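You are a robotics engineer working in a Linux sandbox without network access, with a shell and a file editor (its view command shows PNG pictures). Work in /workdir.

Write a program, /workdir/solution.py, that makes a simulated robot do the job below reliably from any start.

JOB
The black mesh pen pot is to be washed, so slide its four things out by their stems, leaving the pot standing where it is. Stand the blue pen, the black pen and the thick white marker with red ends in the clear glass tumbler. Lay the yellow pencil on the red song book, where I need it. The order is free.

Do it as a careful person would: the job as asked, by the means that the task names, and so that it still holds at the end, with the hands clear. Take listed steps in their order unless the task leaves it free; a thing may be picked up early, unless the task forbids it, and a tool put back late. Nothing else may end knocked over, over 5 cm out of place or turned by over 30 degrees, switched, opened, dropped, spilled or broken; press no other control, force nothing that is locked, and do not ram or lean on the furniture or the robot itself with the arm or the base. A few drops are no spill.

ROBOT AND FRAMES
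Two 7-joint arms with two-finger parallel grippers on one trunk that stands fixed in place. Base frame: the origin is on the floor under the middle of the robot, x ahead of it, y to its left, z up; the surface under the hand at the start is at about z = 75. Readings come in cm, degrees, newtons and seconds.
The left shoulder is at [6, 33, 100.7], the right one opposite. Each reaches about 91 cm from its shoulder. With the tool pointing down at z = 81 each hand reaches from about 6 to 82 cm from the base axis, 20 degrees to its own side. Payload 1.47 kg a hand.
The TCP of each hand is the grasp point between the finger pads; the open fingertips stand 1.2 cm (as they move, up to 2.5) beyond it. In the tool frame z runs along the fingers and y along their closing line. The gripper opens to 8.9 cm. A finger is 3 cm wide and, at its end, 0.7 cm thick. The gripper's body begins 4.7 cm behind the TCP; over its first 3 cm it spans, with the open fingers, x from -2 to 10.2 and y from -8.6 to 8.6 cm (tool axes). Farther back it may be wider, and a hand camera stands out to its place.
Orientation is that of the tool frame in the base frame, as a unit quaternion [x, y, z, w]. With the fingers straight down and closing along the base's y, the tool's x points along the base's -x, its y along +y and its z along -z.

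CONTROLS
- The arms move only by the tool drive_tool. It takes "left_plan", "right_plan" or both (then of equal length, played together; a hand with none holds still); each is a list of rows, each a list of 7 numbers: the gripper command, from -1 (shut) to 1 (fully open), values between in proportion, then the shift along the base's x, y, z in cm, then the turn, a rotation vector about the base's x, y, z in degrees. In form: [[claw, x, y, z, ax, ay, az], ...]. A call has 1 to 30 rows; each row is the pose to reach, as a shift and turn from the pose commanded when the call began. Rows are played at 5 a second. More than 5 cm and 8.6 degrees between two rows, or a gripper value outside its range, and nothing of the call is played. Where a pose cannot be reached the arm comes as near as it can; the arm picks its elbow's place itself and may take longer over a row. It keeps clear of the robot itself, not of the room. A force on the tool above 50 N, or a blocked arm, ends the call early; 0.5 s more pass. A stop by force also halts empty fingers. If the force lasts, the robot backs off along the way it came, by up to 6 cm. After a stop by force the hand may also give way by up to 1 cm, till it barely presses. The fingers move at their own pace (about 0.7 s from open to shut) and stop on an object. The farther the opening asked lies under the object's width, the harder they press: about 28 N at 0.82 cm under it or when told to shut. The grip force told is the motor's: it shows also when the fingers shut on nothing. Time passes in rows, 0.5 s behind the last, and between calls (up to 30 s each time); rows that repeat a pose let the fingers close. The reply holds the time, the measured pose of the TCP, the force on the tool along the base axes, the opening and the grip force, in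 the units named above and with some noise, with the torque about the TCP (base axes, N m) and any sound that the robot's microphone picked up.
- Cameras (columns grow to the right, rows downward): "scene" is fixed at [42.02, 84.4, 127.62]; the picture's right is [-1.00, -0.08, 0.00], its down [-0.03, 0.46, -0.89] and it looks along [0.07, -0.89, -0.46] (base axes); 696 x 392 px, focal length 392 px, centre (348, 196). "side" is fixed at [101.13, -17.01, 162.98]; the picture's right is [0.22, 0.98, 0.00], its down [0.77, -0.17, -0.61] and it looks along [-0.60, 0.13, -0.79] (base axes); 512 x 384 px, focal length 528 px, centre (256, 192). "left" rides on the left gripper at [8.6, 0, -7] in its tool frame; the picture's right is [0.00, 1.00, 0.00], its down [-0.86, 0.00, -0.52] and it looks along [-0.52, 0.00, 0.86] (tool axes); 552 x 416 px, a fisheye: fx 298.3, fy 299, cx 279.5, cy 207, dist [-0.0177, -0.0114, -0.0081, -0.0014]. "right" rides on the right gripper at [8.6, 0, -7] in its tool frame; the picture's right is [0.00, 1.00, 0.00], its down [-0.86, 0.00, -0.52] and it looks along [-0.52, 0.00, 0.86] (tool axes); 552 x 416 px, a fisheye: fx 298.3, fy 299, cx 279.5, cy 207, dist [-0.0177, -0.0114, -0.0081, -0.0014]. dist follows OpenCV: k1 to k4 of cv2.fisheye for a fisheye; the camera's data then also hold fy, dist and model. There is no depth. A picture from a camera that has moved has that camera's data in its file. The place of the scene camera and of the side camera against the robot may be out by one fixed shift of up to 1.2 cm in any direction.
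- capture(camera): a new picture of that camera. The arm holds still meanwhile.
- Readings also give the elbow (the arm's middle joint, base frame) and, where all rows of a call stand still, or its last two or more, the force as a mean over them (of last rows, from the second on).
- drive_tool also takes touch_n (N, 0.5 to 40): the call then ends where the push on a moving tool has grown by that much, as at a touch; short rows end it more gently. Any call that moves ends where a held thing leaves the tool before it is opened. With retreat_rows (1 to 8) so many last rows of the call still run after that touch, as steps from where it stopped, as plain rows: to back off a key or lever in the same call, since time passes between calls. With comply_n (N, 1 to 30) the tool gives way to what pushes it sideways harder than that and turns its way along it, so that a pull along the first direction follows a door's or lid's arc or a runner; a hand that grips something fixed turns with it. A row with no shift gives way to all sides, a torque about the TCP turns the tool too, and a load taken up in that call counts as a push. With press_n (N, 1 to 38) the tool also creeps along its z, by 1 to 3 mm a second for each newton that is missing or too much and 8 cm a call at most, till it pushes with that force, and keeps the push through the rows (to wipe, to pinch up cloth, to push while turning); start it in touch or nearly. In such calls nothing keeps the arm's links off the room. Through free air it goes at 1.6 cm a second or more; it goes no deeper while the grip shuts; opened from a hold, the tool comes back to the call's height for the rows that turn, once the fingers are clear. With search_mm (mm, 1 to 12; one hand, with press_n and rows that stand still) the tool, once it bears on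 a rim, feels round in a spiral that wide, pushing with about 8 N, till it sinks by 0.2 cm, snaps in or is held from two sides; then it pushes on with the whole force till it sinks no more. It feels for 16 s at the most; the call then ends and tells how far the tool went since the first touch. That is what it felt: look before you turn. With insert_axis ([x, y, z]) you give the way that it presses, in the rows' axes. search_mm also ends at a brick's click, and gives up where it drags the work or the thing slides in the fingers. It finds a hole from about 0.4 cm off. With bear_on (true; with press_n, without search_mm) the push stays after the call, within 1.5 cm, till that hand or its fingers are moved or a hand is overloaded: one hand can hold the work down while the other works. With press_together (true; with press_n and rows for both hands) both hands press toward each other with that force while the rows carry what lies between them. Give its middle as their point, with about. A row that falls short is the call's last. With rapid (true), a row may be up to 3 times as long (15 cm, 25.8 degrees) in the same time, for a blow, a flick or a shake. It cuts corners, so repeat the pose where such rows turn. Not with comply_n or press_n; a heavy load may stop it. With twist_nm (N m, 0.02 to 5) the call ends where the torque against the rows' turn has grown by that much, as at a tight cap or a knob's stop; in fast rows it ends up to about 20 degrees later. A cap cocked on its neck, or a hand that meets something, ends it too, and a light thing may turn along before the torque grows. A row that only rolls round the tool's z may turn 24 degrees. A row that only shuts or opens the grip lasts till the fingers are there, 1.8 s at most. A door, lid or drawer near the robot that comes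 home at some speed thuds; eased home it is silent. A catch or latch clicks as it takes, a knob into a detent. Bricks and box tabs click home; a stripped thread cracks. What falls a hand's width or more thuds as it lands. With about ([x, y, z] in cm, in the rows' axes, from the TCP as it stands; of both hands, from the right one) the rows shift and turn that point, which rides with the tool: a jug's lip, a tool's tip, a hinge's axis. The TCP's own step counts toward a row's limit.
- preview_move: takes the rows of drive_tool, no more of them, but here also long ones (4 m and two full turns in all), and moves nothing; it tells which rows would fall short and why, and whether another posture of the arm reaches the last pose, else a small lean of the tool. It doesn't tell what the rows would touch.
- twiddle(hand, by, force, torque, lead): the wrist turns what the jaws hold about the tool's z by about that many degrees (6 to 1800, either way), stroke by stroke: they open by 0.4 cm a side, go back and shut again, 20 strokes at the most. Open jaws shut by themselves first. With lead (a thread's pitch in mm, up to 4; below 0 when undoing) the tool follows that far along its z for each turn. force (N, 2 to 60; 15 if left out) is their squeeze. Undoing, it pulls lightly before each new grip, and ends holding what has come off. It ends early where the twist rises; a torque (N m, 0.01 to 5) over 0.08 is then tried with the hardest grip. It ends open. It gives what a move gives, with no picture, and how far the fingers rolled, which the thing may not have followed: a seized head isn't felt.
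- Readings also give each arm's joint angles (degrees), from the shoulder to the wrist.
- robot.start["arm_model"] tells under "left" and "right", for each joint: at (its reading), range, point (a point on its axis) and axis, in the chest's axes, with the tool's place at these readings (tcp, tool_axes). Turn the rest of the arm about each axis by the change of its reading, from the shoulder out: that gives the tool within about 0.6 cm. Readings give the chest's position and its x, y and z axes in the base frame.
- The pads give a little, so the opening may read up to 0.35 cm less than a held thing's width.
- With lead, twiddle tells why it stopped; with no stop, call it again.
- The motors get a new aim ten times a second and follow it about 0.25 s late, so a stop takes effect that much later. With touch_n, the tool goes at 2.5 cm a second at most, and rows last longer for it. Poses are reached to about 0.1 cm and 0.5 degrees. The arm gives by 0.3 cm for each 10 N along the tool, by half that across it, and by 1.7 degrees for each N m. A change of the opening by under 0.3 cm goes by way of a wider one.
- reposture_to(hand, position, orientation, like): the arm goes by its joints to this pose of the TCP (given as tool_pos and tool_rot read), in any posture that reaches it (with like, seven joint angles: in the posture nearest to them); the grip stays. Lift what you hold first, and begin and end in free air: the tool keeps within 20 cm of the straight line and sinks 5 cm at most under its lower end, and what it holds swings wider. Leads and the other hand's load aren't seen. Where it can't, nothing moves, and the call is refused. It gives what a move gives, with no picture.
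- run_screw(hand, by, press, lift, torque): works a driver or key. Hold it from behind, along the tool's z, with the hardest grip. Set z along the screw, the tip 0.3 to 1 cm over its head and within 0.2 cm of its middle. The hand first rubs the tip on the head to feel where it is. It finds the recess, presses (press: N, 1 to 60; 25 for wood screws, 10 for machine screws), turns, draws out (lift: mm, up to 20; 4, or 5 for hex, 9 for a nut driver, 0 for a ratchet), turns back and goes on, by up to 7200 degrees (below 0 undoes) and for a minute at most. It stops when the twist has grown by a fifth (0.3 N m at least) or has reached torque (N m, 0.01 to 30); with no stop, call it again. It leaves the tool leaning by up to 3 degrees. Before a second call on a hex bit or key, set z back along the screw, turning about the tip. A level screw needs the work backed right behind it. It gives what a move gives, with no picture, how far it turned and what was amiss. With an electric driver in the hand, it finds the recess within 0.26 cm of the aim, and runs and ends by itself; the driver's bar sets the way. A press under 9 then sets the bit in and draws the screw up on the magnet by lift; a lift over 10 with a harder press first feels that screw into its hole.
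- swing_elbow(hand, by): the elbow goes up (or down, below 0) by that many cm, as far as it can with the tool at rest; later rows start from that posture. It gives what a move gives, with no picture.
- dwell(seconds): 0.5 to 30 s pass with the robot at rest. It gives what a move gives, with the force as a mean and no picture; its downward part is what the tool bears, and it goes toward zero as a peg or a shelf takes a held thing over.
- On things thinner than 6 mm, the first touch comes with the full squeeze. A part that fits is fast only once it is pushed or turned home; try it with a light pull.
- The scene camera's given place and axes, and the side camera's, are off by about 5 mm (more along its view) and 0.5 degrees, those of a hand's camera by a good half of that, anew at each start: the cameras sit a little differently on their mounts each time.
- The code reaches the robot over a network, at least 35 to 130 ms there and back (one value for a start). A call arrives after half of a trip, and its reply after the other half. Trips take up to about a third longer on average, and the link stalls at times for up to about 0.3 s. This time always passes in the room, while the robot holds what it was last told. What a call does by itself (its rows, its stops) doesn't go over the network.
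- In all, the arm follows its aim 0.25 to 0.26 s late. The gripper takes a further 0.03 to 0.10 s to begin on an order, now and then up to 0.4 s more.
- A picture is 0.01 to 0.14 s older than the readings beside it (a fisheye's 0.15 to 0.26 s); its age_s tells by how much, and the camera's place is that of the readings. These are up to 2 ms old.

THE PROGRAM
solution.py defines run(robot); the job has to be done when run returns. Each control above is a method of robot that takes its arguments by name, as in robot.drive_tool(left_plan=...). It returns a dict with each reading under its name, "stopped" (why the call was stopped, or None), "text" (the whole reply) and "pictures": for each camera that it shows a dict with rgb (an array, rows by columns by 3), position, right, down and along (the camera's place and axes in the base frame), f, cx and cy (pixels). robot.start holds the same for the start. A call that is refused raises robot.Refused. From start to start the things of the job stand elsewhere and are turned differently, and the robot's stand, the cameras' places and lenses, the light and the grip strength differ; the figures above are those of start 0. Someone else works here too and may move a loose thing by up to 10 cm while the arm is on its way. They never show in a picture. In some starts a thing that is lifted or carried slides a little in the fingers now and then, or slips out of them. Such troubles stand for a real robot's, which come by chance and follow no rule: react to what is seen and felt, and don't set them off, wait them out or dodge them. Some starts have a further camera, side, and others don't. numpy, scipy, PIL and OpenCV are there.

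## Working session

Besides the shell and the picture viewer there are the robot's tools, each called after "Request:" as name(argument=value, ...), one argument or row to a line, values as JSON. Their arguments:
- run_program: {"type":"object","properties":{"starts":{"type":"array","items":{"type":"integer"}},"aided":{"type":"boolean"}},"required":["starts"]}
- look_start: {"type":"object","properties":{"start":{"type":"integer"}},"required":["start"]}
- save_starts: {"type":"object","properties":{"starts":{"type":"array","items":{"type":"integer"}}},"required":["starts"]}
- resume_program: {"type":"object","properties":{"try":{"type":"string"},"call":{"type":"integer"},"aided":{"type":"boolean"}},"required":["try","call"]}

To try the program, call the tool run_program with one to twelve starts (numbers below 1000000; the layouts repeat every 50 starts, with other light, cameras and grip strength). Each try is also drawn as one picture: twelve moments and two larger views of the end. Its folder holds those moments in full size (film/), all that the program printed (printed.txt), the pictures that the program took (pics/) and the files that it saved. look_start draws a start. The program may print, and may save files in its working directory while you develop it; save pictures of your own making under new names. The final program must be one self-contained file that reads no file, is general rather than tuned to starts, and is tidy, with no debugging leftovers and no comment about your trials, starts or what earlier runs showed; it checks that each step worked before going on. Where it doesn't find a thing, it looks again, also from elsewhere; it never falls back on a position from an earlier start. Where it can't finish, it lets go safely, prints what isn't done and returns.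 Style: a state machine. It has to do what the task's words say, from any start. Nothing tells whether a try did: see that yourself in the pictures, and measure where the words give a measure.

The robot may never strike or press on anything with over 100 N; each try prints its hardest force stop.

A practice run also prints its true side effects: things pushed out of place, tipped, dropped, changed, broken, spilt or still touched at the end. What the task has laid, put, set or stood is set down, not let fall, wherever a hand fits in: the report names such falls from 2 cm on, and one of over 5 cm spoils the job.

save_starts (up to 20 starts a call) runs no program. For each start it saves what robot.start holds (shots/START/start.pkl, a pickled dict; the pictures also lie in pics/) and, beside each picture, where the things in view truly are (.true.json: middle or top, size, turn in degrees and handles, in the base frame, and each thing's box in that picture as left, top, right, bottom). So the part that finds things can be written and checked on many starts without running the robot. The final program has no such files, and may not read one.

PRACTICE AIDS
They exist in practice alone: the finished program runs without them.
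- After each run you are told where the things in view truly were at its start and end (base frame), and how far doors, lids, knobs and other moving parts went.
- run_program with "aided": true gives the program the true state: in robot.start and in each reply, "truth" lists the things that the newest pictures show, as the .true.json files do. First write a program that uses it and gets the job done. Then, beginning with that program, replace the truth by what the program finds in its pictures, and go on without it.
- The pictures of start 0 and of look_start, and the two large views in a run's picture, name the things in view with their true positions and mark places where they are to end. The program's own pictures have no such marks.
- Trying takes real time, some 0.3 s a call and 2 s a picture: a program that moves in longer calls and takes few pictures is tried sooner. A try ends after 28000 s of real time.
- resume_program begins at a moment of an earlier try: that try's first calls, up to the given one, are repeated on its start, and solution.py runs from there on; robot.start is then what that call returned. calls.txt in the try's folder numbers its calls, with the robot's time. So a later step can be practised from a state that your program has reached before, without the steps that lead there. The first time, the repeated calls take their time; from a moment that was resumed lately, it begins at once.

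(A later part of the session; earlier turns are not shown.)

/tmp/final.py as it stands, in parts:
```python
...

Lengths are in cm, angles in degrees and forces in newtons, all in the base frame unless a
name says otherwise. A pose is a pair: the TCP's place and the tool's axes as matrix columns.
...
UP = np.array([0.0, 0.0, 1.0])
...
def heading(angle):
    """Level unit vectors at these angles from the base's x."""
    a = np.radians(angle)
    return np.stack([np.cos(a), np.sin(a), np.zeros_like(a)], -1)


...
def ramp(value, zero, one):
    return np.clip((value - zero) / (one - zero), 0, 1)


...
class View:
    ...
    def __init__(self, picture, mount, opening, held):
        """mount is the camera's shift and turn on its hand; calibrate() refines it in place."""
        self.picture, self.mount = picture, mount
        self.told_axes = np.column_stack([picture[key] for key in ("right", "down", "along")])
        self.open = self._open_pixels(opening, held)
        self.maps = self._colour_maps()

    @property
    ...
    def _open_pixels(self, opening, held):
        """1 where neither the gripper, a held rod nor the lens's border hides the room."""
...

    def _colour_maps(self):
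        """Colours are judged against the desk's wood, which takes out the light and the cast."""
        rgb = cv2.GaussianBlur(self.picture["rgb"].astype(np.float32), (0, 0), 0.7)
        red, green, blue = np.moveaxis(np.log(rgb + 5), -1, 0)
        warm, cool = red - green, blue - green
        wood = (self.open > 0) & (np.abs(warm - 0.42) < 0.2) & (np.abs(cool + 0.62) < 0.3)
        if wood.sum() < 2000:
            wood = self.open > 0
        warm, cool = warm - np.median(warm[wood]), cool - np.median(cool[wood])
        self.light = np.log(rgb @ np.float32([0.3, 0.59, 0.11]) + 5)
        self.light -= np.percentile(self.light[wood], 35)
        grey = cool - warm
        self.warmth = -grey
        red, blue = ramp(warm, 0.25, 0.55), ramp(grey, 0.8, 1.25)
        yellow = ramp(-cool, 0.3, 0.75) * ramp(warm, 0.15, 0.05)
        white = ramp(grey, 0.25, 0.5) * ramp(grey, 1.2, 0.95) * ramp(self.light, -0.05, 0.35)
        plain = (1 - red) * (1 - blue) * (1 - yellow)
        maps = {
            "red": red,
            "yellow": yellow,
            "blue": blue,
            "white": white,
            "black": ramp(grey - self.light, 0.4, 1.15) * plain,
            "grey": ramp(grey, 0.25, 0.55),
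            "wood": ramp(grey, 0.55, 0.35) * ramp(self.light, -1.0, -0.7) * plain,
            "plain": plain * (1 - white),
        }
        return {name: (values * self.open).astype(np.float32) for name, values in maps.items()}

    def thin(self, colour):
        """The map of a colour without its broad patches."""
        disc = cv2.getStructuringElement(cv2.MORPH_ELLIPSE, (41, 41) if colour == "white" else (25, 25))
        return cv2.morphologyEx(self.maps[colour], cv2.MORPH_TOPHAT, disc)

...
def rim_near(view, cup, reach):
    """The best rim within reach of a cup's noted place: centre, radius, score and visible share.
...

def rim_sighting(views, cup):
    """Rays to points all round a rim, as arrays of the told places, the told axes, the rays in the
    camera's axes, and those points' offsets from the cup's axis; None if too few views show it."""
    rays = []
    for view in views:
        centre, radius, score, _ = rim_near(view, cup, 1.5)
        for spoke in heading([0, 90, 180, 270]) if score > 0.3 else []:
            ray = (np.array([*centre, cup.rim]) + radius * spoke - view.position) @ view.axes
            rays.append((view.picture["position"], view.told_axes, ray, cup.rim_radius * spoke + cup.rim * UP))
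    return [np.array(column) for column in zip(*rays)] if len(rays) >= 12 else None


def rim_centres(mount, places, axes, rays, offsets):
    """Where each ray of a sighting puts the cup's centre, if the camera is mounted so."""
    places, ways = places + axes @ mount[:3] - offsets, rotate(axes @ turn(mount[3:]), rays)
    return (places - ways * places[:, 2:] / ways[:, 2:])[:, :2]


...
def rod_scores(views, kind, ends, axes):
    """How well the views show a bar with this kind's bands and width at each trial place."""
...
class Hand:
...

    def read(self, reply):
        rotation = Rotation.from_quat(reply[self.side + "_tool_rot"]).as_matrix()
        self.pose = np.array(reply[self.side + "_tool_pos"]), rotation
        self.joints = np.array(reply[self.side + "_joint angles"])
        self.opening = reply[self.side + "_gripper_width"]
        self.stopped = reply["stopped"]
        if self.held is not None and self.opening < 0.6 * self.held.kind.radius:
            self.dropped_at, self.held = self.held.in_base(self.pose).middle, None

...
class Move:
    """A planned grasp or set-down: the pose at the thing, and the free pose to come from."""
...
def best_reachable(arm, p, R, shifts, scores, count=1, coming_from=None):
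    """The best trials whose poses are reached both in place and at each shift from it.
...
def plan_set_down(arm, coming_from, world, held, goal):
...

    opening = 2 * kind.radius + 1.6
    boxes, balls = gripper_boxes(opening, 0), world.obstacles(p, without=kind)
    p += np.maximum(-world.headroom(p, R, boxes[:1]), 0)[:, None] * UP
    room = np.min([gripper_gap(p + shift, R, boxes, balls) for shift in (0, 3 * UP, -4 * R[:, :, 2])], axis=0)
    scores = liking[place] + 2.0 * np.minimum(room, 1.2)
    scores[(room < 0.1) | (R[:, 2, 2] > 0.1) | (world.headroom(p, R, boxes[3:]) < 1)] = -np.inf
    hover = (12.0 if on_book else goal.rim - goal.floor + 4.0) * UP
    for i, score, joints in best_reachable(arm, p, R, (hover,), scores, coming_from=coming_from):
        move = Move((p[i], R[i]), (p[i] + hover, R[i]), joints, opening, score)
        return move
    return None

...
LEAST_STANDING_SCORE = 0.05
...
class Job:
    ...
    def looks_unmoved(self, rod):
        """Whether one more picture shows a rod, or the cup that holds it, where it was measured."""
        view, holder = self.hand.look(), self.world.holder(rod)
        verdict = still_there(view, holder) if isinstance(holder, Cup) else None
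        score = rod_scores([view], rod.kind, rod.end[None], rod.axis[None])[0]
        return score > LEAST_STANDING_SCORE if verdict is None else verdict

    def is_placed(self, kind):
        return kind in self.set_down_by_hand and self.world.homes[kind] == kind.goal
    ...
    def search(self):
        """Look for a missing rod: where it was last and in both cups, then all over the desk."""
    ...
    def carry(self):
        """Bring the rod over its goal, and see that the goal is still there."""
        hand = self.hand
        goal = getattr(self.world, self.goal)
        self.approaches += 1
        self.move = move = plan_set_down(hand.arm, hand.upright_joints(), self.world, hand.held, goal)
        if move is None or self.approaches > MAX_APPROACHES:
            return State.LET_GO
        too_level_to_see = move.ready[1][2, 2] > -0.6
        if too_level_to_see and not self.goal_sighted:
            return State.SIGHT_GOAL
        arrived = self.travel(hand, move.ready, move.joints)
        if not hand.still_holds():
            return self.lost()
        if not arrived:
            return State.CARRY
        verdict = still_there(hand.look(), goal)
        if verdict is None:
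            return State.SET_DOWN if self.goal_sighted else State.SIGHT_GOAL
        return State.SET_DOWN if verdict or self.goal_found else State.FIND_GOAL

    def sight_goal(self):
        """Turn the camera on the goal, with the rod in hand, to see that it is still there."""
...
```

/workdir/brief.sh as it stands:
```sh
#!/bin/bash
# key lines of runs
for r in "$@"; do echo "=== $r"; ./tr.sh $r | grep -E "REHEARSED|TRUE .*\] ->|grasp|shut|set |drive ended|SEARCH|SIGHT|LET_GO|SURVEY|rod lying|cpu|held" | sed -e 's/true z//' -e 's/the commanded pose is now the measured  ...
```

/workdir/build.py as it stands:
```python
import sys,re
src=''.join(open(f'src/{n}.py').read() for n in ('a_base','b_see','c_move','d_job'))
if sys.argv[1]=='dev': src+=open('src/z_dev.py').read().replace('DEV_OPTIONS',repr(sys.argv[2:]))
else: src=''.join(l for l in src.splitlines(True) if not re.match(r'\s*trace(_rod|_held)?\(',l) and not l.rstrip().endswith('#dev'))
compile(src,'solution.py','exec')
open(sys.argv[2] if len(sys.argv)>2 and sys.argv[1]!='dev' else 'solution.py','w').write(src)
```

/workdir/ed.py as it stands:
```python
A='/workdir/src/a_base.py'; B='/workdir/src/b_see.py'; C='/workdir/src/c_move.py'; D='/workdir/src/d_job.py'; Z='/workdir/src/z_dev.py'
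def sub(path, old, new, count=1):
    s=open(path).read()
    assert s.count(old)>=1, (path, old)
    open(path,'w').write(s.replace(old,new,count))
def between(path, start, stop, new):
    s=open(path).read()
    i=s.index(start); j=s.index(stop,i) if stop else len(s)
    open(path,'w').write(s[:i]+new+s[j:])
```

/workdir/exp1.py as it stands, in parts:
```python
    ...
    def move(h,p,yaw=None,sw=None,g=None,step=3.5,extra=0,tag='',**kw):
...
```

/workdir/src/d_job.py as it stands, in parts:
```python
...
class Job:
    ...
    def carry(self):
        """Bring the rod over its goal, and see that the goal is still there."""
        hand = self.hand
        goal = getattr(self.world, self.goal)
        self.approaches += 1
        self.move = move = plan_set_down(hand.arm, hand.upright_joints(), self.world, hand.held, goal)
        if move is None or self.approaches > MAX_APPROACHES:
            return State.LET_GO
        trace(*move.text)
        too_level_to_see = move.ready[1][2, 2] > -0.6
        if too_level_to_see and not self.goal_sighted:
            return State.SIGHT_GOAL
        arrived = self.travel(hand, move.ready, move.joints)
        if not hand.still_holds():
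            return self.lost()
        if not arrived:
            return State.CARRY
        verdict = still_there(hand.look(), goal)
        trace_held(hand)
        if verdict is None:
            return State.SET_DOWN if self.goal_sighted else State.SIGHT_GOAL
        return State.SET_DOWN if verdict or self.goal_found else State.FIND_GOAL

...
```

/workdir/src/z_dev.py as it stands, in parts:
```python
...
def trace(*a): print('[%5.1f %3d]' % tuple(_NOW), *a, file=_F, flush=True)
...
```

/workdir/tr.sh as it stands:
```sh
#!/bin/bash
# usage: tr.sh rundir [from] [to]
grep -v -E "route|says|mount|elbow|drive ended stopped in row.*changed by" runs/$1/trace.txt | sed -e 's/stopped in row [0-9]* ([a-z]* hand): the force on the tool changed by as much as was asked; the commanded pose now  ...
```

Request:
run_program(
  starts=[67,68,69,115,152,154,159,112],
  aided=true,
)

```text
start 67: the program ran to its end; ended at 460 s after 235 calls; force stops 0; side effects: none; picture: runs/015_start67/film.png
truly, at the start (base frame, cm): pencil middle [62.8, 3.4, 83.9], turned 151.0 degrees; song book middle [46.6, 22.1, 75.7], turned 76.0 degrees; pen middle [59.9, 2.2, 82.5], turned 92.0 degrees; tumbler middle [59.0, -32.7, 79.6], turned 5.0 degrees; marker pen middle [60.2, 6.6, 82.1], turned 17.0 degrees; pen middle [62.5, 6.3, 82.5], turned -154.0 degrees; pen pot middle [60.0, 5.0, 79.9], turned -90.0 degrees
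truly, at the end (base frame, cm): pencil middle [47.1, 22.1, 76.8], turned -142.0 degrees; song book middle [46.6, 22.1, 75.7], turned 76.0 degrees; pen middle [61.8, -32.5, 83.2], turned -178.0 degrees; tumbler middle [59.0, -32.4, 79.6], turned 6.0 degrees; marker pen middle [59.3, -30.2, 82.9], turned -149.0 degrees; pen middle [59.0, -35.4, 83.2], turned 87.0 degrees
truly, parts that move: highest b key turns from 0 (shut) to 3 (open) degrees: -0 at the start, -0 to -0 on the way, -0 at the end; top c key turns from 0 (shut) to 3 (open) degrees: -0 at the start, -0 to -0 on the way, -0 at the end; highest a key turns from 0 (shut) to 3 (open) degrees: -0 at the start, -0 to -0 on the way, -0 at the end; highest a sharp key turns from 0 (shut) to 3 (open) degrees: -0 at the start, -0 to -0 on the way, -0 at the end; highest g key turns from 0 (shut) to 3 (open) degrees: -0 at the start, -0 to -0 on the way, -0 at the end; highest g sharp key turns from 0 (shut) to 3 (open) degrees: -0 at the start, -0 to -0 on the way, -0 at the end; highest f key turns from 0 (shut) to 3 (open) degrees: -0 at the start, -0 to -0 on the way, -0 at the end; highest f sharp key turns from 0 (shut) to 3 (open) degrees: -0 at the start, -0 to -0 on the way, -0 at the end
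The marker slipped out of the fingers.
Done: the three pens stand in the tumbler and the pencil lies on the book.

start 68: the program ran to its end; ended at 392 s after 209 calls; force stops 0; side effects: none; picture: runs/015_start68/film.png
truly, at the start (base frame, cm): pencil middle [57.8, -1.6, 83.9], turned 151.0 degrees; song book middle [42.0, 23.6, 75.7], turned -121.0 degrees; pen middle [54.9, -2.8, 82.5], turned 92.0 degrees; tumbler middle [54.5, -25.5, 79.6], turned 36.0 degrees; marker pen middle [55.2, 1.6, 82.1], turned 17.0 degrees; pen middle [57.5, 1.3, 82.5], turned -154.0 degrees; pen pot middle [55.0, 0.0, 79.9], turned -90.0 degrees
truly, at the end (base frame, cm): pencil middle [42.0, 23.4, 76.8], turned 98.0 degrees; song book middle [42.0, 23.6, 75.7], turned -121.0 degrees; pen middle [53.6, -28.2, 83.2], turned 67.0 degrees; tumbler middle [54.5, -25.5, 79.6], turned 36.0 degrees; marker pen middle [57.0, -24.9, 83.0], turned -168.0 degrees; pen middle [52.5, -23.7, 83.1], turned -32.0 degrees; highest g key middle [65.6, 38.7, 81.0], turned to -0.0 degrees (shut 0.0, open 3.0); highest a key middle [65.6, 36.2, 81.0], turned to -0.0 degrees (shut 0.0, open 3.0); highest f key middle [65.7, 41.2, 81.0], turned to -0.0 degrees (shut 0.0, open 3.0); highest b key middle [65.7, 33.7, 81.0], turned to -0.0 degrees (shut 0.0, open 3.0); highest e key middle [65.8, 43.1, 81.0], turned to -0.0 degrees (shut 0.0, open 3.0); highest d key middle [65.8, 45.7, 81.0], turned to -0.0 degrees (shut 0.0, open 3.0); top c key middle [66.5, 31.6, 81.0], turned to -0.0 degrees (shut 0.0, open 3.0); highest c key middle [65.8, 48.2, 81.0], turned to -0.0 degrees (shut 0.0, open 3.0); highest g sharp key middle [69.1, 37.4, 82.3], turned to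 -0.0 degrees (shut 0.0, open 3.0); high b key middle [65.7, 50.1, 81.0], turned to -0.0 degrees (shut 0.0, open 3.0)
truly, parts that move: highest g key turns from 0 (shut) to 3 (open) degrees: -0 at the start, -0 to -0 on the way, -0 at the end; highest a key turns from 0 (shut) to 3 (open) degrees: -0 at the start, -0 to -0 on the way, -0 at the end; highest f key turns from 0 (shut) to 3 (open) degrees: -0 at the start, -0 to -0 on the way, -0 at the end; highest b key turns from 0 (shut) to 3 (open) degrees: -0 at the start, -0 to -0 on the way, -0 at the end; highest e key turns from 0 (shut) to 3 (open) degrees: -0 at the start, -0 to -0 on the way, -0 at the end; highest d key turns from 0 (shut) to 3 (open) degrees: -0 at the start, -0 to -0 on the way, -0 at the end; top c key turns from 0 (shut) to 3 (open) degrees: -0 at the start, -0 to -0 on the way, -0 at the end; highest c key turns from 0 (shut) to 3 (open) degrees: -0 at the start, -0 to -0 on the way, -0 at the end
Done: the three pens stand in the tumbler and the pencil lies on the book.

start 69: the program ran to its end; ended at 394 s after 205 calls; force stops 0; side effects: none; picture: runs/015_start69/film.png
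truly, at the start (base frame, cm): pencil middle [67.8, 3.4, 83.9], turned 151.0 degrees; song book middle [55.3, 25.6, 75.7], turned 98.0 degrees; pen middle [64.9, 2.2, 82.5], turned 92.0 degrees; tumbler middle [64.6, -27.2, 79.6], turned -121.0 degrees; marker pen middle [65.2, 6.6, 82.1], turned 17.0 degrees; pen middle [67.5, 6.3, 82.5], turned -154.0 degrees; pen pot middle [65.0, 5.0, 79.9], turned -90.0 degrees
truly, at the end (base frame, cm): pencil middle [55.6, 25.5, 76.8], turned -142.0 degrees; song book middle [55.3, 25.6, 75.7], turned 98.0 degrees; pen middle [63.6, -29.9, 83.2], turned 74.0 degrees; tumbler middle [64.6, -27.2, 79.6], turned -121.0 degrees; marker pen middle [67.0, -26.4, 83.0], turned -162.0 degrees; pen middle [62.6, -25.0, 83.2], turned -37.0 degrees
truly, parts that move: highest b key turns from 0 (shut) to 3 (open) degrees: -0 at the start, -0 to -0 on the way, -0 at the end; top c key turns from 0 (shut) to 3 (open) degrees: -0 at the start, -0 to -0 on the way, -0 at the end; highest a key turns from 0 (shut) to 3 (open) degrees: -0 at the start, -0 to -0 on the way, -0 at the end; highest g key turns from 0 (shut) to 3 (open) degrees: -0 at the start, -0 to -0 on the way, -0 at the end; highest a sharp key turns from 0 (shut) to 3 (open) degrees: -0 at the start, -0 to -0 on the way, -0 at the end; highest f key turns from 0 (shut) to 3 (open) degrees: -0 at the start, -0 to -0 on the way, -0 at the end; highest g sharp key turns from 0 (shut) to 3 (open) degrees: -0 at the start, -0 to -0 on the way, -0 at the end; highest e key turns from 0 (shut) to 3 (open) degrees: -0 at the start, -0 to -0 on the way, -0 at the end
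Done: the three pens stand in the tumbler and the pencil lies on the book.

start 115: the program ran to its end; ended at 432 s after 237 calls; force stops 0; side effects: none; picture: runs/015_start115/film.png
truly, at the start (base frame, cm): pencil middle [62.8, -1.6, 83.9], turned 151.0 degrees; song book middle [45.9, 38.4, 75.7], turned 16.0 degrees; pen middle [59.9, -2.8, 82.5], turned 92.0 degrees; tumbler middle [45.0, -13.8, 79.6], turned 41.0 degrees; marker pen middle [60.2, 1.6, 82.1], turned 17.0 degrees; pen middle [62.5, 1.3, 82.5], turned -154.0 degrees; pen pot middle [60.0, 0.0, 79.9], turned -90.0 degrees; top c key middle [71.5, 31.6, 81.0], turned to -0.0 degrees (shut 0.0, open 3.0); highest b key middle [70.7, 33.7, 81.0], turned to -0.0 degrees (shut 0.0, open 3.0); highest a key middle [70.6, 36.2, 81.0], turned to -0.0 degrees (shut 0.0, open 3.0); highest a sharp key middle [74.1, 34.8, 82.3], turned to -0.0 degrees (shut 0.0, open 3.0); highest g key middle [70.6, 38.7, 81.0], turned to -0.0 degrees (shut 0.0, open 3.0); highest g sharp key middle [74.1, 37.4, 82.3], turned to -0.0 degrees (shut 0.0, open 3.0); highest f key middle [70.7, 41.2, 81.0], turned to -0.0 degrees (shut 0.0, open 3.0)
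truly, at the end (base frame, cm): pencil middle [46.2, 38.3, 76.8], turned 108.0 degrees; song book middle [45.9, 38.4, 75.7], turned 16.0 degrees; pen middle [45.7, -16.5, 83.2], turned 102.0 degrees; tumbler middle [45.0, -13.8, 79.6], turned 41.0 degrees; marker pen middle [47.1, -12.4, 83.0], turned -158.0 degrees; pen middle [42.7, -12.6, 83.0], turned -18.0 degrees
truly, parts that move: top c key turns from 0 (shut) to 3 (open) degrees: -0 at the start, -0 to -0 on the way, -0 at the end; highest b key turns from 0 (shut) to 3 (open) degrees: -0 at the start, -0 to -0 on the way, -0 at the end; highest a key turns from 0 (shut) to 3 (open) degrees: -0 at the start, -0 to -0 on the way, -0 at the end; highest a sharp key turns from 0 (shut) to 3 (open) degrees: -0 at the start, -0 to -0 on the way, -0 at the end; highest g key turns from 0 (shut) to 3 (open) degrees: -0 at the start, -0 to -0 on the way, -0 at the end; highest g sharp key turns from 0 (shut) to 3 (open) degrees: -0 at the start, -0 to -0 on the way, -0 at the end; highest f key turns from 0 (shut) to 3 (open) degrees: -0 at the start, -0 to -0 on the way, -0 at the end; highest e key turns from 0 (shut) to 3 (open) degrees: -0 at the start, -0 to -0 on the way, -0 at the end
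The black pen slipped out of the fingers.
Done: the three pens stand in the tumbler and the pencil lies on the book.

start 152: the program ran to its end; ended at 398 s after 208 calls; force stops 0; side effects: none; picture: runs/015_start152/film.png
truly, at the start (base frame, cm): pencil middle [62.8, -1.6, 83.9], turned 151.0 degrees; song book middle [49.6, 42.1, 75.7], turned 153.0 degrees; pen middle [59.9, -2.8, 82.5], turned 92.0 degrees; tumbler middle [51.6, -17.0, 79.6], turned -60.0 degrees; marker pen middle [60.2, 1.6, 82.1], turned 17.0 degrees; pen middle [62.5, 1.3, 82.5], turned -154.0 degrees; pen pot middle [60.0, 0.0, 79.9], turned -90.0 degrees
truly, at the end (base frame, cm): pencil middle [49.6, 42.2, 76.8], turned -116.0 degrees; song book middle [49.6, 42.1, 75.7], turned 153.0 degrees; pen middle [52.1, -19.8, 83.2], turned 98.0 degrees; tumbler middle [51.6, -17.0, 79.6], turned -60.0 degrees; marker pen middle [53.8, -15.8, 83.0], turned -150.0 degrees; pen middle [50.3, -14.5, 83.1], turned -60.0 degrees
truly, parts that move: highest b key turns from 0 (shut) to 3 (open) degrees: -0 at the start, -0 to -0 on the way, -0 at the end; highest a key turns from 0 (shut) to 3 (open) degrees: -0 at the start, -0 to -0 on the way, -0 at the end; top c key turns from 0 (shut) to 3 (open) degrees: -0 at the start, -0 to -0 on the way, -0 at the end; highest g key turns from 0 (shut) to 3 (open) degrees: -0 at the start, -0 to -0 on the way, -0 at the end; highest a sharp key turns from 0 (shut) to 3 (open) degrees: -0 at the start, -0 to -0 on the way, -0 at the end; highest f key turns from 0 (shut) to 3 (open) degrees: -0 at the start, -0 to -0 on the way, -0 at the end; highest g sharp key turns from 0 (shut) to 3 (open) degrees: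 -0 at the start, -0 to -0 on the way, -0 at the end; highest e key turns from 0 (shut) to 3 (open) degrees: -0 at the start, -0 to -0 on the way, -0 at the end
Done: the three pens stand in the tumbler and the pencil lies on the book.

start 154: the program ran to its end; ended at 398 s after 218 calls; force stops 0; side effects: none; picture: runs/015_start154/film.png
truly, at the start (base frame, cm): pencil middle [62.8, -1.6, 83.9], turned 151.0 degrees; song book middle [48.9, 33.5, 75.7], turned 36.0 degrees; pen middle [59.9, -2.8, 82.5], turned 92.0 degrees; tumbler middle [47.0, -12.4, 79.6], turned 139.0 degrees; marker pen middle [60.2, 1.6, 82.1], turned 17.0 degrees; pen middle [62.5, 1.3, 82.5], turned -154.0 degrees; pen pot middle [60.0, 0.0, 79.9], turned -90.0 degrees; top c key middle [71.5, 31.6, 81.0], turned to -0.0 degrees (shut 0.0, open 3.0); highest b key middle [70.7, 33.7, 81.0], turned to -0.0 degrees (shut 0.0, open 3.0); highest a key middle [70.6, 36.2, 81.0], turned to -0.0 degrees (shut 0.0, open 3.0); highest a sharp key middle [74.1, 34.8, 82.3], turned to -0.0 degrees (shut 0.0, open 3.0); highest g key middle [70.6, 38.7, 81.0], turned to -0.0 degrees (shut 0.0, open 3.0); highest g sharp key middle [74.1, 37.4, 82.3], turned to -0.0 degrees (shut 0.0, open 3.0); highest f key middle [70.7, 41.2, 81.0], turned to -0.0 degrees (shut 0.0, open 3.0)
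truly, at the end (base frame, cm): pencil middle [49.1, 32.9, 76.8], turned 114.0 degrees; song book middle [48.9, 33.5, 75.7], turned 36.0 degrees; pen middle [46.8, -15.3, 83.2], turned 77.0 degrees; tumbler middle [47.0, -12.4, 79.6], turned 139.0 degrees; marker pen middle [49.2, -11.2, 83.0], turned -152.0 degrees; pen middle [44.5, -10.8, 83.2], turned -28.0 degrees
truly, parts that move: top c key turns from 0 (shut) to 3 (open) degrees: -0 at the start, -0 to -0 on the way, -0 at the end; highest b key turns from 0 (shut) to 3 (open) degrees: -0 at the start, -0 to -0 on the way, -0 at the end; highest a key turns from 0 (shut) to 3 (open) degrees: -0 at the start, -0 to -0 on the way, -0 at the end; highest a sharp key turns from 0 (shut) to 3 (open) degrees: -0 at the start, -0 to -0 on the way, -0 at the end; highest g key turns from 0 (shut) to 3 (open) degrees: -0 at the start, -0 to -0 on the way, -0 at the end; highest g sharp key turns from 0 (shut) to 3 (open) degrees: -0 at the start, -0 to -0 on the way, -0 at the end; highest f key turns from 0 (shut) to 3 (open) degrees: -0 at the start, -0 to -0 on the way, -0 at the end; highest e key turns from 0 (shut) to 3 (open) degrees: -0 at the start, -0 to -0 on the way, -0 at the end
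Done: the three pens stand in the tumbler and the pencil lies on the book.

start 159: the program ran to its end; ended at 385 s after 207 calls; force stops 0; side effects: none; picture: runs/015_start159/film.png
truly, at the start (base frame, cm): pencil middle [62.8, -6.6, 83.9], turned 151.0 degrees; song book middle [53.5, 19.7, 75.7], turned 1.0 degrees; pen middle [59.9, -7.8, 82.5], turned 92.0 degrees; tumbler middle [42.9, -36.7, 79.6], turned -21.0 degrees; marker pen middle [60.2, -3.4, 82.1], turned 17.0 degrees; pen middle [62.5, -3.7, 82.5], turned -154.0 degrees; pen pot middle [60.0, -5.0, 79.9], turned -90.0 degrees
truly, at the end (base frame, cm): pencil middle [53.5, 19.3, 76.8], turned 92.0 degrees; song book middle [53.5, 19.7, 75.7], turned 1.0 degrees; pen middle [41.9, -34.1, 83.1], turned -65.0 degrees; tumbler middle [42.9, -36.7, 79.6], turned -21.0 degrees; marker pen middle [45.5, -36.4, 83.0], turned -170.0 degrees; pen middle [43.0, -38.0, 81.8], turned 78.0 degrees
truly, parts that move: highest a key turns from 0 (shut) to 3 (open) degrees: -0 at the start, -0 to -0 on the way, -0 at the end; highest b key turns from 0 (shut) to 3 (open) degrees: -0 at the start, -0 to -0 on the way, -0 at the end; highest g key turns from 0 (shut) to 3 (open) degrees: -0 at the start, -0 to -0 on the way, -0 at the end; highest f key turns from 0 (shut) to 3 (open) degrees: -0 at the start, -0 to -0 on the way, -0 at the end; top c key turns from 0 (shut) to 3 (open) degrees: -0 at the start, -0 to -0 on the way, -0 at the end; highest e key turns from 0 (shut) to 3 (open) degrees: -0 at the start, -0 to -0 on the way, -0 at the end; highest a sharp key turns from 0 (shut) to 3 (open) degrees: -0 at the start, -0 to -0 on the way, -0 at the end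; highest g sharp key turns from 0 (shut) to 3 (open) degrees: -0 at the start, -0 to -0 on the way, -0 at the end
Done: the three pens stand in the tumbler and the pencil lies on the book.

start 112: the program ran to its end; ended at 387 s after 206 calls; force stops 0; side effects: none; picture: runs/015_start112/film.png
truly, at the start (base frame, cm): pencil middle [62.8, 3.4, 83.9], turned 151.0 degrees; song book middle [49.9, 32.5, 75.7], turned 113.0 degrees; pen middle [59.9, 2.2, 82.5], turned 92.0 degrees; tumbler middle [45.7, -22.7, 79.6], turned 169.0 degrees; marker pen middle [60.2, 6.6, 82.1], turned 17.0 degrees; pen middle [62.5, 6.3, 82.5], turned -154.0 degrees; pen pot middle [60.0, 5.0, 79.9], turned -90.0 degrees
truly, at the end (base frame, cm): pencil middle [50.1, 32.6, 76.8], turned -126.0 degrees; song book middle [49.9, 32.5, 75.7], turned 113.0 degrees; pen middle [44.9, -25.4, 83.2], turned 72.0 degrees; tumbler middle [45.7, -22.7, 79.6], turned 169.0 degrees; marker pen middle [48.2, -21.9, 82.9], turned -163.0 degrees; pen middle [43.6, -20.6, 83.2], turned -45.0 degrees
truly, parts that move: highest b key turns from 0 (shut) to 3 (open) degrees: -0 at the start, -0 to -0 on the way, -0 at the end; top c key turns from 0 (shut) to 3 (open) degrees: -0 at the start, -0 to -0 on the way, -0 at the end; highest a key turns from 0 (shut) to 3 (open) degrees: -0 at the start, -0 to -0 on the way, -0 at the end; highest a sharp key turns from 0 (shut) to 3 (open) degrees: -0 at the start, -0 to -0 on the way, -0 at the end; highest g key turns from 0 (shut) to 3 (open) degrees: -0 at the start, -0 to -0 on the way, -0 at the end; highest g sharp key turns from 0 (shut) to 3 (open) degrees: -0 at the start, -0 to -0 on the way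, -0 at the end; highest f key turns from 0 (shut) to 3 (open) degrees: -0 at the start, -0 to -0 on the way, -0 at the end; highest f sharp key turns from 0 (shut) to 3 (open) degrees: -0 at the start, -0 to -0 on the way, -0 at the end
Done: the three pens stand in the tumbler and the pencil lies on the book.
```

```bash
cd /workdir && ./brief.sh 015_start67 015_start115 | cut -c1-150 | grep -v held; ./tr.sh 015_start154 | grep -E "##|ready|no grasp|drive" | sed -e 's/  */ /g' -e 's/^\[ *[0-9.]* /[/' -e 's/## //' | cut -c1-60 | tr '\n' ';' | cut -c1-1500; echo; grep -h "mount" runs/015*/trace.txt | awk 'NR%9==1' | cut -c1-130
```

```text
=== 015_start67
[ 0.0 0] ## SURVEY None
[ 81.1 49] grasp marker right roll 105 slant 12 dist 1.5 across -0.6 hold 2.03 room 0.65
[ 95.4 54] shut 1.66 [ 0. -0.09 -0.07]
[101.8 56] ## SEARCH marker
[116.2 64] rod lying 4 marker score 0.73 mid [ 56.64 -16.55 76.06] axis [0.42 0.91 0.03] ERR [0.04 0.25 0.06] [74.5, 77.4] yaw 66.0 tilt 126
[116.2 64] grasp marker right roll 180 slant 90 dist 2.4 across 0.0 hold 2.40 room 1.00
[130.3 69] shut 1.67 [-0.04 0.06 0.02]
[133.2 70] ## SIGHT_GOAL marker
[166.2 88] set TOUCH [-0.03 -0.04 0.15] w 1.62
[166.2 89] TRUE tumbler [59.0, -32.7, 79.6] -> [59.0, -32.4, 79.6] 6.0
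[208.7 116] grasp blue pen right roll 90 slant 12 dist 2.0 across 0.0 hold 2.51 room 0.95
[230.1 122] shut 1.0 [-0. -0.01 0.03]
[244.7 127] set TOUCH [ 0.08 -0. 0.73] w 1.0
[296.5 158] grasp pencil left roll 105 slant 65 dist 2.5 across -0.5 hold 2.37 room 1.00
[315.1 164] shut 0.78 [ 0.02 0.04 -0.05]
[331.1 169] set TOUCH [ 0.05 0.06 -0.01] w 0.78
[349.1 181] rod lying 4 pencil score 0.37 mid [46.7 21.81 76.78] axis [ 0.79 0.62 -0. ] ERR [-0.4 -0.29 -0.02] [76.2, 77.3] yaw -142.0 tilt 144
[379.1 196] grasp black pen right roll 150 slant 24 dist 2.0 across 0.6 hold 2.40 room 0.99
[391.3 201] shut 1.01 [-0.03 0.03 -0.07]
[407.4 206] set TOUCH [-0.01 -0.05 0.22] w 1.01
[449.7 233] rod lying 4 pencil score 0.36 mid [46.68 21.81 76.76] axis [0.79 0.62 0. ] ERR [-0.42 -0.29 -0.04] [76.2, 77.3] yaw -142.0 tilt 144
[459.7 235] cpu 32.594014830000006
=== 015_start115
[ 0.0 0] ## SURVEY None
[100.1 61] grasp marker right roll 45 slant 12 dist 1.5 across -0.6 hold 2.03 room 0.57
[122.2 67] shut 1.67 [-0.01 -0.02 0.06]
[134.9 72] set TOUCH [-0. 0.04 0.3 ] w 1.67
[172.9 101] grasp blue pen right roll 105 slant 12 dist 2.0 across -0.6 hold 2.48 room 1.00
[186.6 106] shut 1.01 [ 0.03 -0.02 -0.02]
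[199.9 111] set TOUCH [ 0.1 -0.02 0.56] w 1.01
[251.9 144] grasp pencil left roll 225 slant 55 dist 2.5 across 0.5 hold 2.53 room 1.00
[263.5 149] shut 0.76 [-0.09 -0.02 -0.04]
[279.7 154] set TOUCH [ 0.09 -0.04 -0.04] w 0.76
[298.7 167] rod lying 4 pencil score 0.29 mid [45.97 38.86 76.78] axis [ 0.31 -0.95 0. ] ERR [-0.23 0.56 -0.02] [76.4, 77.2] yaw 108.0 tilt 94
[321.6 182] grasp black pen right roll 135 slant 24 dist 2.0 across 0.6 hold 2.40 room 1.00
[333.4 187] shut 1.0 [0.01 0.08 0.09]
[335.6 188] ## SEARCH black pen
[352.0 201] grasp black pen right roll 180 slant 24 dist 0.5 across -0.6 hold 1.10 room 0.95
[366.9 205] shut 0.98 [-0.02 -0.01 0.02]
[380.1 210] set TOUCH [0.02 0.07 0.42] w 0.98
[421.5 235] rod lying 4 pencil score 0.30 mid [46.12 38.48 76.78] axis [-0.31 0.95 -0. ] ERR [-0.08 0.18 -0.02] [76.4, 77.2] yaw 108.0 tilt 94
[431.9 237] cpu 39.416949791
[0] SURVEY None;[48] CHOOSE None;[50] LOCATE marker;[62] GRASP marker;[66] ready score 0.36;[68] DRAW_OUT marker;[69] CARRY marker;[71] SET_DOWN marker;[74] RELEASE marker;[77] VERIFY marker;[89] CHOOSE marker;[89] LOCATE blue pen;[101] GRASP blue pen;[104] ready score 0.38;[106] DRAW_OUT blue pen;[107] CARRY blue pen;[109] SET_DOWN blue pen;[112] RELEASE blue pen;[115] VERIFY blue pen;[127] CHOOSE blue pen;[129] LOCATE pencil;[142] GRASP pencil;[145] ready score 0.36;[147] DRAW_OUT pencil;[148] CARRY pencil;[150] SET_DOWN pencil;[153] RELEASE pencil;[156] VERIFY pencil;[165] CHOOSE pencil;[167] LOCATE black pen;[180] GRASP black pen;[183] ready score 0.45;[185] DRAW_OUT black pen;[186] CARRY black pen;[188] SET_DOWN black pen;[191] RELEASE black pen;[194] VERIFY black pen;[206] CHOOSE black pen;[206] REVIEW black pen;[216] CHOOSE black pen;[216] FINISH black pen;

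[ 60.7  36]    mount right 6 [ 0.01  0.25  0.39 -0.04 -0.01 -0.  ] centre [ 45.66 -22.78] spread [0.05 0.05]
[ 69.7  46]    mount left 6 [-0.    0.04  0.44  0.02  0.03  0.02] centre [59.86  0.07] spread [0.14 0.1 ]
[ 63.4  38]    mount right 6 [-0.18 -0.03  0.61  0.07 -0.06 -0.  ] centre [ 51.67 -17.09] spread [0.04 0.03]
[ 70.4  48]    mount left 6 [ 0.32 -0.04 -0.36 -0.01  0.14  0.02] centre [59.9  0. ] spread [0.15 0.12]
[ 80.1  51]    mount right 6 [-0.14  0.39 -0.36 -0.08 -0.04  0.01] centre [60.08 -5.02] spread [0.06 0.09]
[153.7  84]    mount right 6 [-0.03 -0.12  0.88  0.07 -0.02 -0.  ] centre [ 58.84 -32.69] spread [0.04 0.07]
[130.5  75]    mount right 6 [ 0.11 -0.12  0.13  0.07  0.09  0.01] centre [ 54.58 -25.48] spread [0.02 0.05]
[151.5  88]    mount right 6 [ 0.14  0.06 -1.03 -0.03  0.15  0.05] centre [64.94  4.92] spread [0.08 0.15]
```

```bash
cd /workdir && cp -r src old/src5 && python3 - <<'E'
from ed import *
sub(B,'''        self.open = self._open_pixels(opening, held)
        self.maps = self._colour_maps()
''','''        self.open = self._open_pixels(opening, held)
        self.light, self.warmth, self.maps = self._colour_maps()
''')
between(B,'    def _colour_maps(self):','    def thin(self','''    def _colour_maps(self):
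        """The lightness, the warmth and the map of each colour.

        All are judged against the desk's wood, which takes out the light and the camera's cast.
        """
        rgb = cv2.GaussianBlur(self.picture["rgb"].astype(np.float32), (0, 0), 0.7)
        log_red, log_green, log_blue = np.moveaxis(np.log(rgb + 5), -1, 0)
        warm, cool = log_red - log_green, log_blue - log_green
        wood = (self.open > 0) & (np.abs(warm - 0.42) < 0.2) & (np.abs(cool + 0.62) < 0.3)
        if wood.sum() < 2000:
            wood = self.open > 0
        warm, cool = warm - np.median(warm[wood]), cool - np.median(cool[wood])
        light = np.log(rgb @ np.float32([0.3, 0.59, 0.11]) + 5)
        light -= np.percentile(light[wood], 35)
        grey = cool - warm
        red, blue = ramp(warm, 0.25, 0.55), ramp(grey, 0.8, 1.25)
        yellow = ramp(-cool, 0.3, 0.75) * ramp(warm, 0.15, 0.05)
        white = ramp(grey, 0.25, 0.5) * ramp(grey, 1.2, 0.95) * ramp(light, -0.05, 0.35)
        plain = (1 - red) * (1 - blue) * (1 - yellow)
        maps = {
            "red": red,
            "yellow": yellow,
            "blue": blue,
            "white": white,
            "black": ramp(grey - light, 0.4, 1.15) * plain,
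            "grey": ramp(grey, 0.25, 0.55),
            "wood": ramp(grey, 0.55, 0.35) * ramp(light, -1.0, -0.7) * plain,
            "plain": plain * (1 - white),
        }
        return light, -grey, {name: (values * self.open).astype(np.float32) for name, values in maps.items()}

''')
between(B,'def rim_sighting(','def rim_centres(','''def rim_sighting(views, cup):
    """Rays to points all round a rim, or None if fewer than three views show it.

    Gives arrays of the camera's told places and axes, of the rays in the camera's axes, and of
    the rim points' offsets from the point on the floor under the cup's centre.
    """
    rays, spokes = [], heading([0, 90, 180, 270])
    for view in views:
        centre, radius, score, _ = rim_near(view, cup, 1.5)
        if score > 0.3:
            points = np.array([*centre, cup.rim]) + radius * spokes
            for ray, spoke in zip((points - view.position) @ view.axes, spokes):
                rays.append((view.picture["position"], view.told_axes, ray, cup.rim_radius * spoke + cup.rim * UP))
    return [np.array(column) for column in zip(*rays)] if len(rays) >= 3 * len(spokes) else None


''')
between(C,'''    for i, score, joints in best_reachable(arm, p, R, (hover,)''',None,'''    best = best_reachable(arm, p, R, (hover,), scores, coming_from=coming_from)
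    if not best:
        return None
    i, score, joints = best[0]
    return Move((p[i], R[i]), (p[i] + hover, R[i]), joints, opening, score)


''')
sub(D,"        trace(*move.text)\n","")
sub(C,'''    def read(self, reply):
''','''    def read(self, reply):
        """Take in a reply's readings; fingers that have shut on nothing have lost their rod."""
''')
sub(D,'''        score = rod_scores([view], rod.kind, rod.end[None], rod.axis[None])[0]
        trace('   ready score %.2f' % score)
        return score > LEAST_STANDING_SCORE if verdict is None else verdict
''','''        if verdict is None:
            verdict = rod_scores([view], rod.kind, rod.end[None], rod.axis[None])[0] > LEAST_STANDING_SCORE
        trace('   ready', verdict)
        return verdict
''')
sub(A,'''Lengths are in cm, angles''','''The hand cameras look at each thing from several sides, and models of the rods (the pens and the
pencil), the cups (the pot and the tumbler) and the book are fitted to these pictures. The state
machine in Job takes one rod at a time, and sees or feels that each step worked before going on.

Lengths are in cm, angles''')
E
python3 build.py final /tmp/final.py && cat > lint.py <<'E'
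import ast,sys,re
src=open(sys.argv[1]).read(); t=ast.parse(src)
loads={n.id for n in ast.walk(t) if isinstance(n,ast.Name) and isinstance(n.ctx,ast.Load)}|{n.attr for n in ast.walk(t) if isinstance(n,ast.Attribute) and isinstance(n.ctx,ast.Load)}
for n in ast.walk(t):
    if isinstance(n,(ast.Import,ast.ImportFrom)):
        for a in n.names:
            if (a.asname or a.name) not in loads: print('unused import',a.name)
    if isinstance(n,(ast.FunctionDef,ast.ClassDef)) and n.name not in loads and n.name.upper() not in loads and not n.name.startswith('__'): print('unused def',n.name)
    if isinstance(n,ast.Attribute) and isinstance(n.ctx,ast.Store) and n.attr not in loads: print('unused attr',n.attr)
    if isinstance(n,ast.FunctionDef):
        l={m.id for m in ast.walk(n) if isinstance(m,ast.Name) and isinstance(m.ctx,ast.Load)}
        for m in ast.walk(n):
            if isinstance(m,ast.Name) and isinstance(m.ctx,ast.Store) and m.id not in l and m.id!='_': print('unused local',n.name,m.id)
        for a in n.args.args:
            if a.arg not in l and a.arg!='self': print('unused arg',n.name,a.arg)
for n in t.body:
    if isinstance(n,ast.Assign):
        for m in ast.walk(n.targets[0]):
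            if isinstance(m,ast.Name) and m.id not in loads: print('unused const',m.id)
for i,l in enumerate(src.split('\n'),1):
    if len(l)>120: print('long',i)
    if re.search(r'trace|truth|#dev|\bstarts?\b.*#|open\(',l): print('?',i,l)
print(re.findall(r'\n\n\n\n+',src).__len__(),'triple blanks;',[l for l in src.split('\n') if l.lstrip().startswith('#')])
E
python3 lint.py /tmp/final.py; grep -n -B3 -A3 "^# -----" /tmp/final.py | head -80
```

```text
0 triple blanks; ['# ---------------------------------------------------------------- geometry', '# ---------------------------------------------------------------- the things', "# ---------------------------------------------------------------- the gripper's shape", '# ---------------------------------------------------------------- seeing', '# ---------------------------------------------------------------- the arms', '# ---------------------------------------------------------------- planning', '# ---------------------------------------------------------------- the job', "# Viewpoints are (swing round the target from the arm's own bearing, pitch below the horizon).", '# Each overview is a distance ahead and the distances sideways that each hand looks at.', '    # ---- moving', '    # ---- looking', '    # ---- the states']
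33-RANDOM = np.random.default_rng(0)
34-
35-
36:# ---------------------------------------------------------------- geometry
37-
38-def unit(v):
39-    v = np.asarray(v, float)
--
103-    return best, float(scores.max())
104-
105-
106:# ---------------------------------------------------------------- the things
107-
108-@dataclass(frozen=True)
109-class Kind:
--
228-                and rod.head[2] < self.top + 1.8)
229-
230-
231:# ---------------------------------------------------------------- the gripper's shape
232-
233-def fingertip(opening):
234-    """How far beyond the TCP the fingertips stand; they ride on swinging links."""
--
263-    return np.concatenate([points, points * [1, -1, 1]])
264-
265-
266:# ---------------------------------------------------------------- seeing
267-
268-class View:
269-    """One picture of a hand camera, as maps of how well each pixel fits each colour."""
--
641-    return (spheres(points[::2, ::2][marked[::2, ::2]], 0.8),
642-            spheres(np.vstack([bases + 2 * UP, bases + 6 * UP]), 2.5))
643-
644:# ---------------------------------------------------------------- the arms
645-
646-class Arm:
647-    """An arm's kinematics, for judging which poses it reaches with its elbow up."""
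--
799-        return replace(cup, centre=np.median(rim_centres(self.mount, *sighting), axis=0))
800-
801-
802:# ---------------------------------------------------------------- planning
803-
804-class World:
805-    """What the robot knows of the desk.
--
1089-    return Move((p[i], R[i]), (p[i] + hover, R[i]), joints, opening, score)
1090-
1091-
1092:# ---------------------------------------------------------------- the job
1093-
1094-class State(Enum):
1095-    SURVEY = auto()
```

```bash
cd /workdir && echo "" >> src/b_see.py && python3 build.py final /tmp/final.py && grep -n -B3 "^# -.* the arms" /tmp/final.py && python3 build.py dev drop=0.65
```

```text
642-            spheres(np.vstack([bases + 2 * UP, bases + 6 * UP]), 2.5))
643-
644-
645:# ---------------------------------------------------------------- the arms
```

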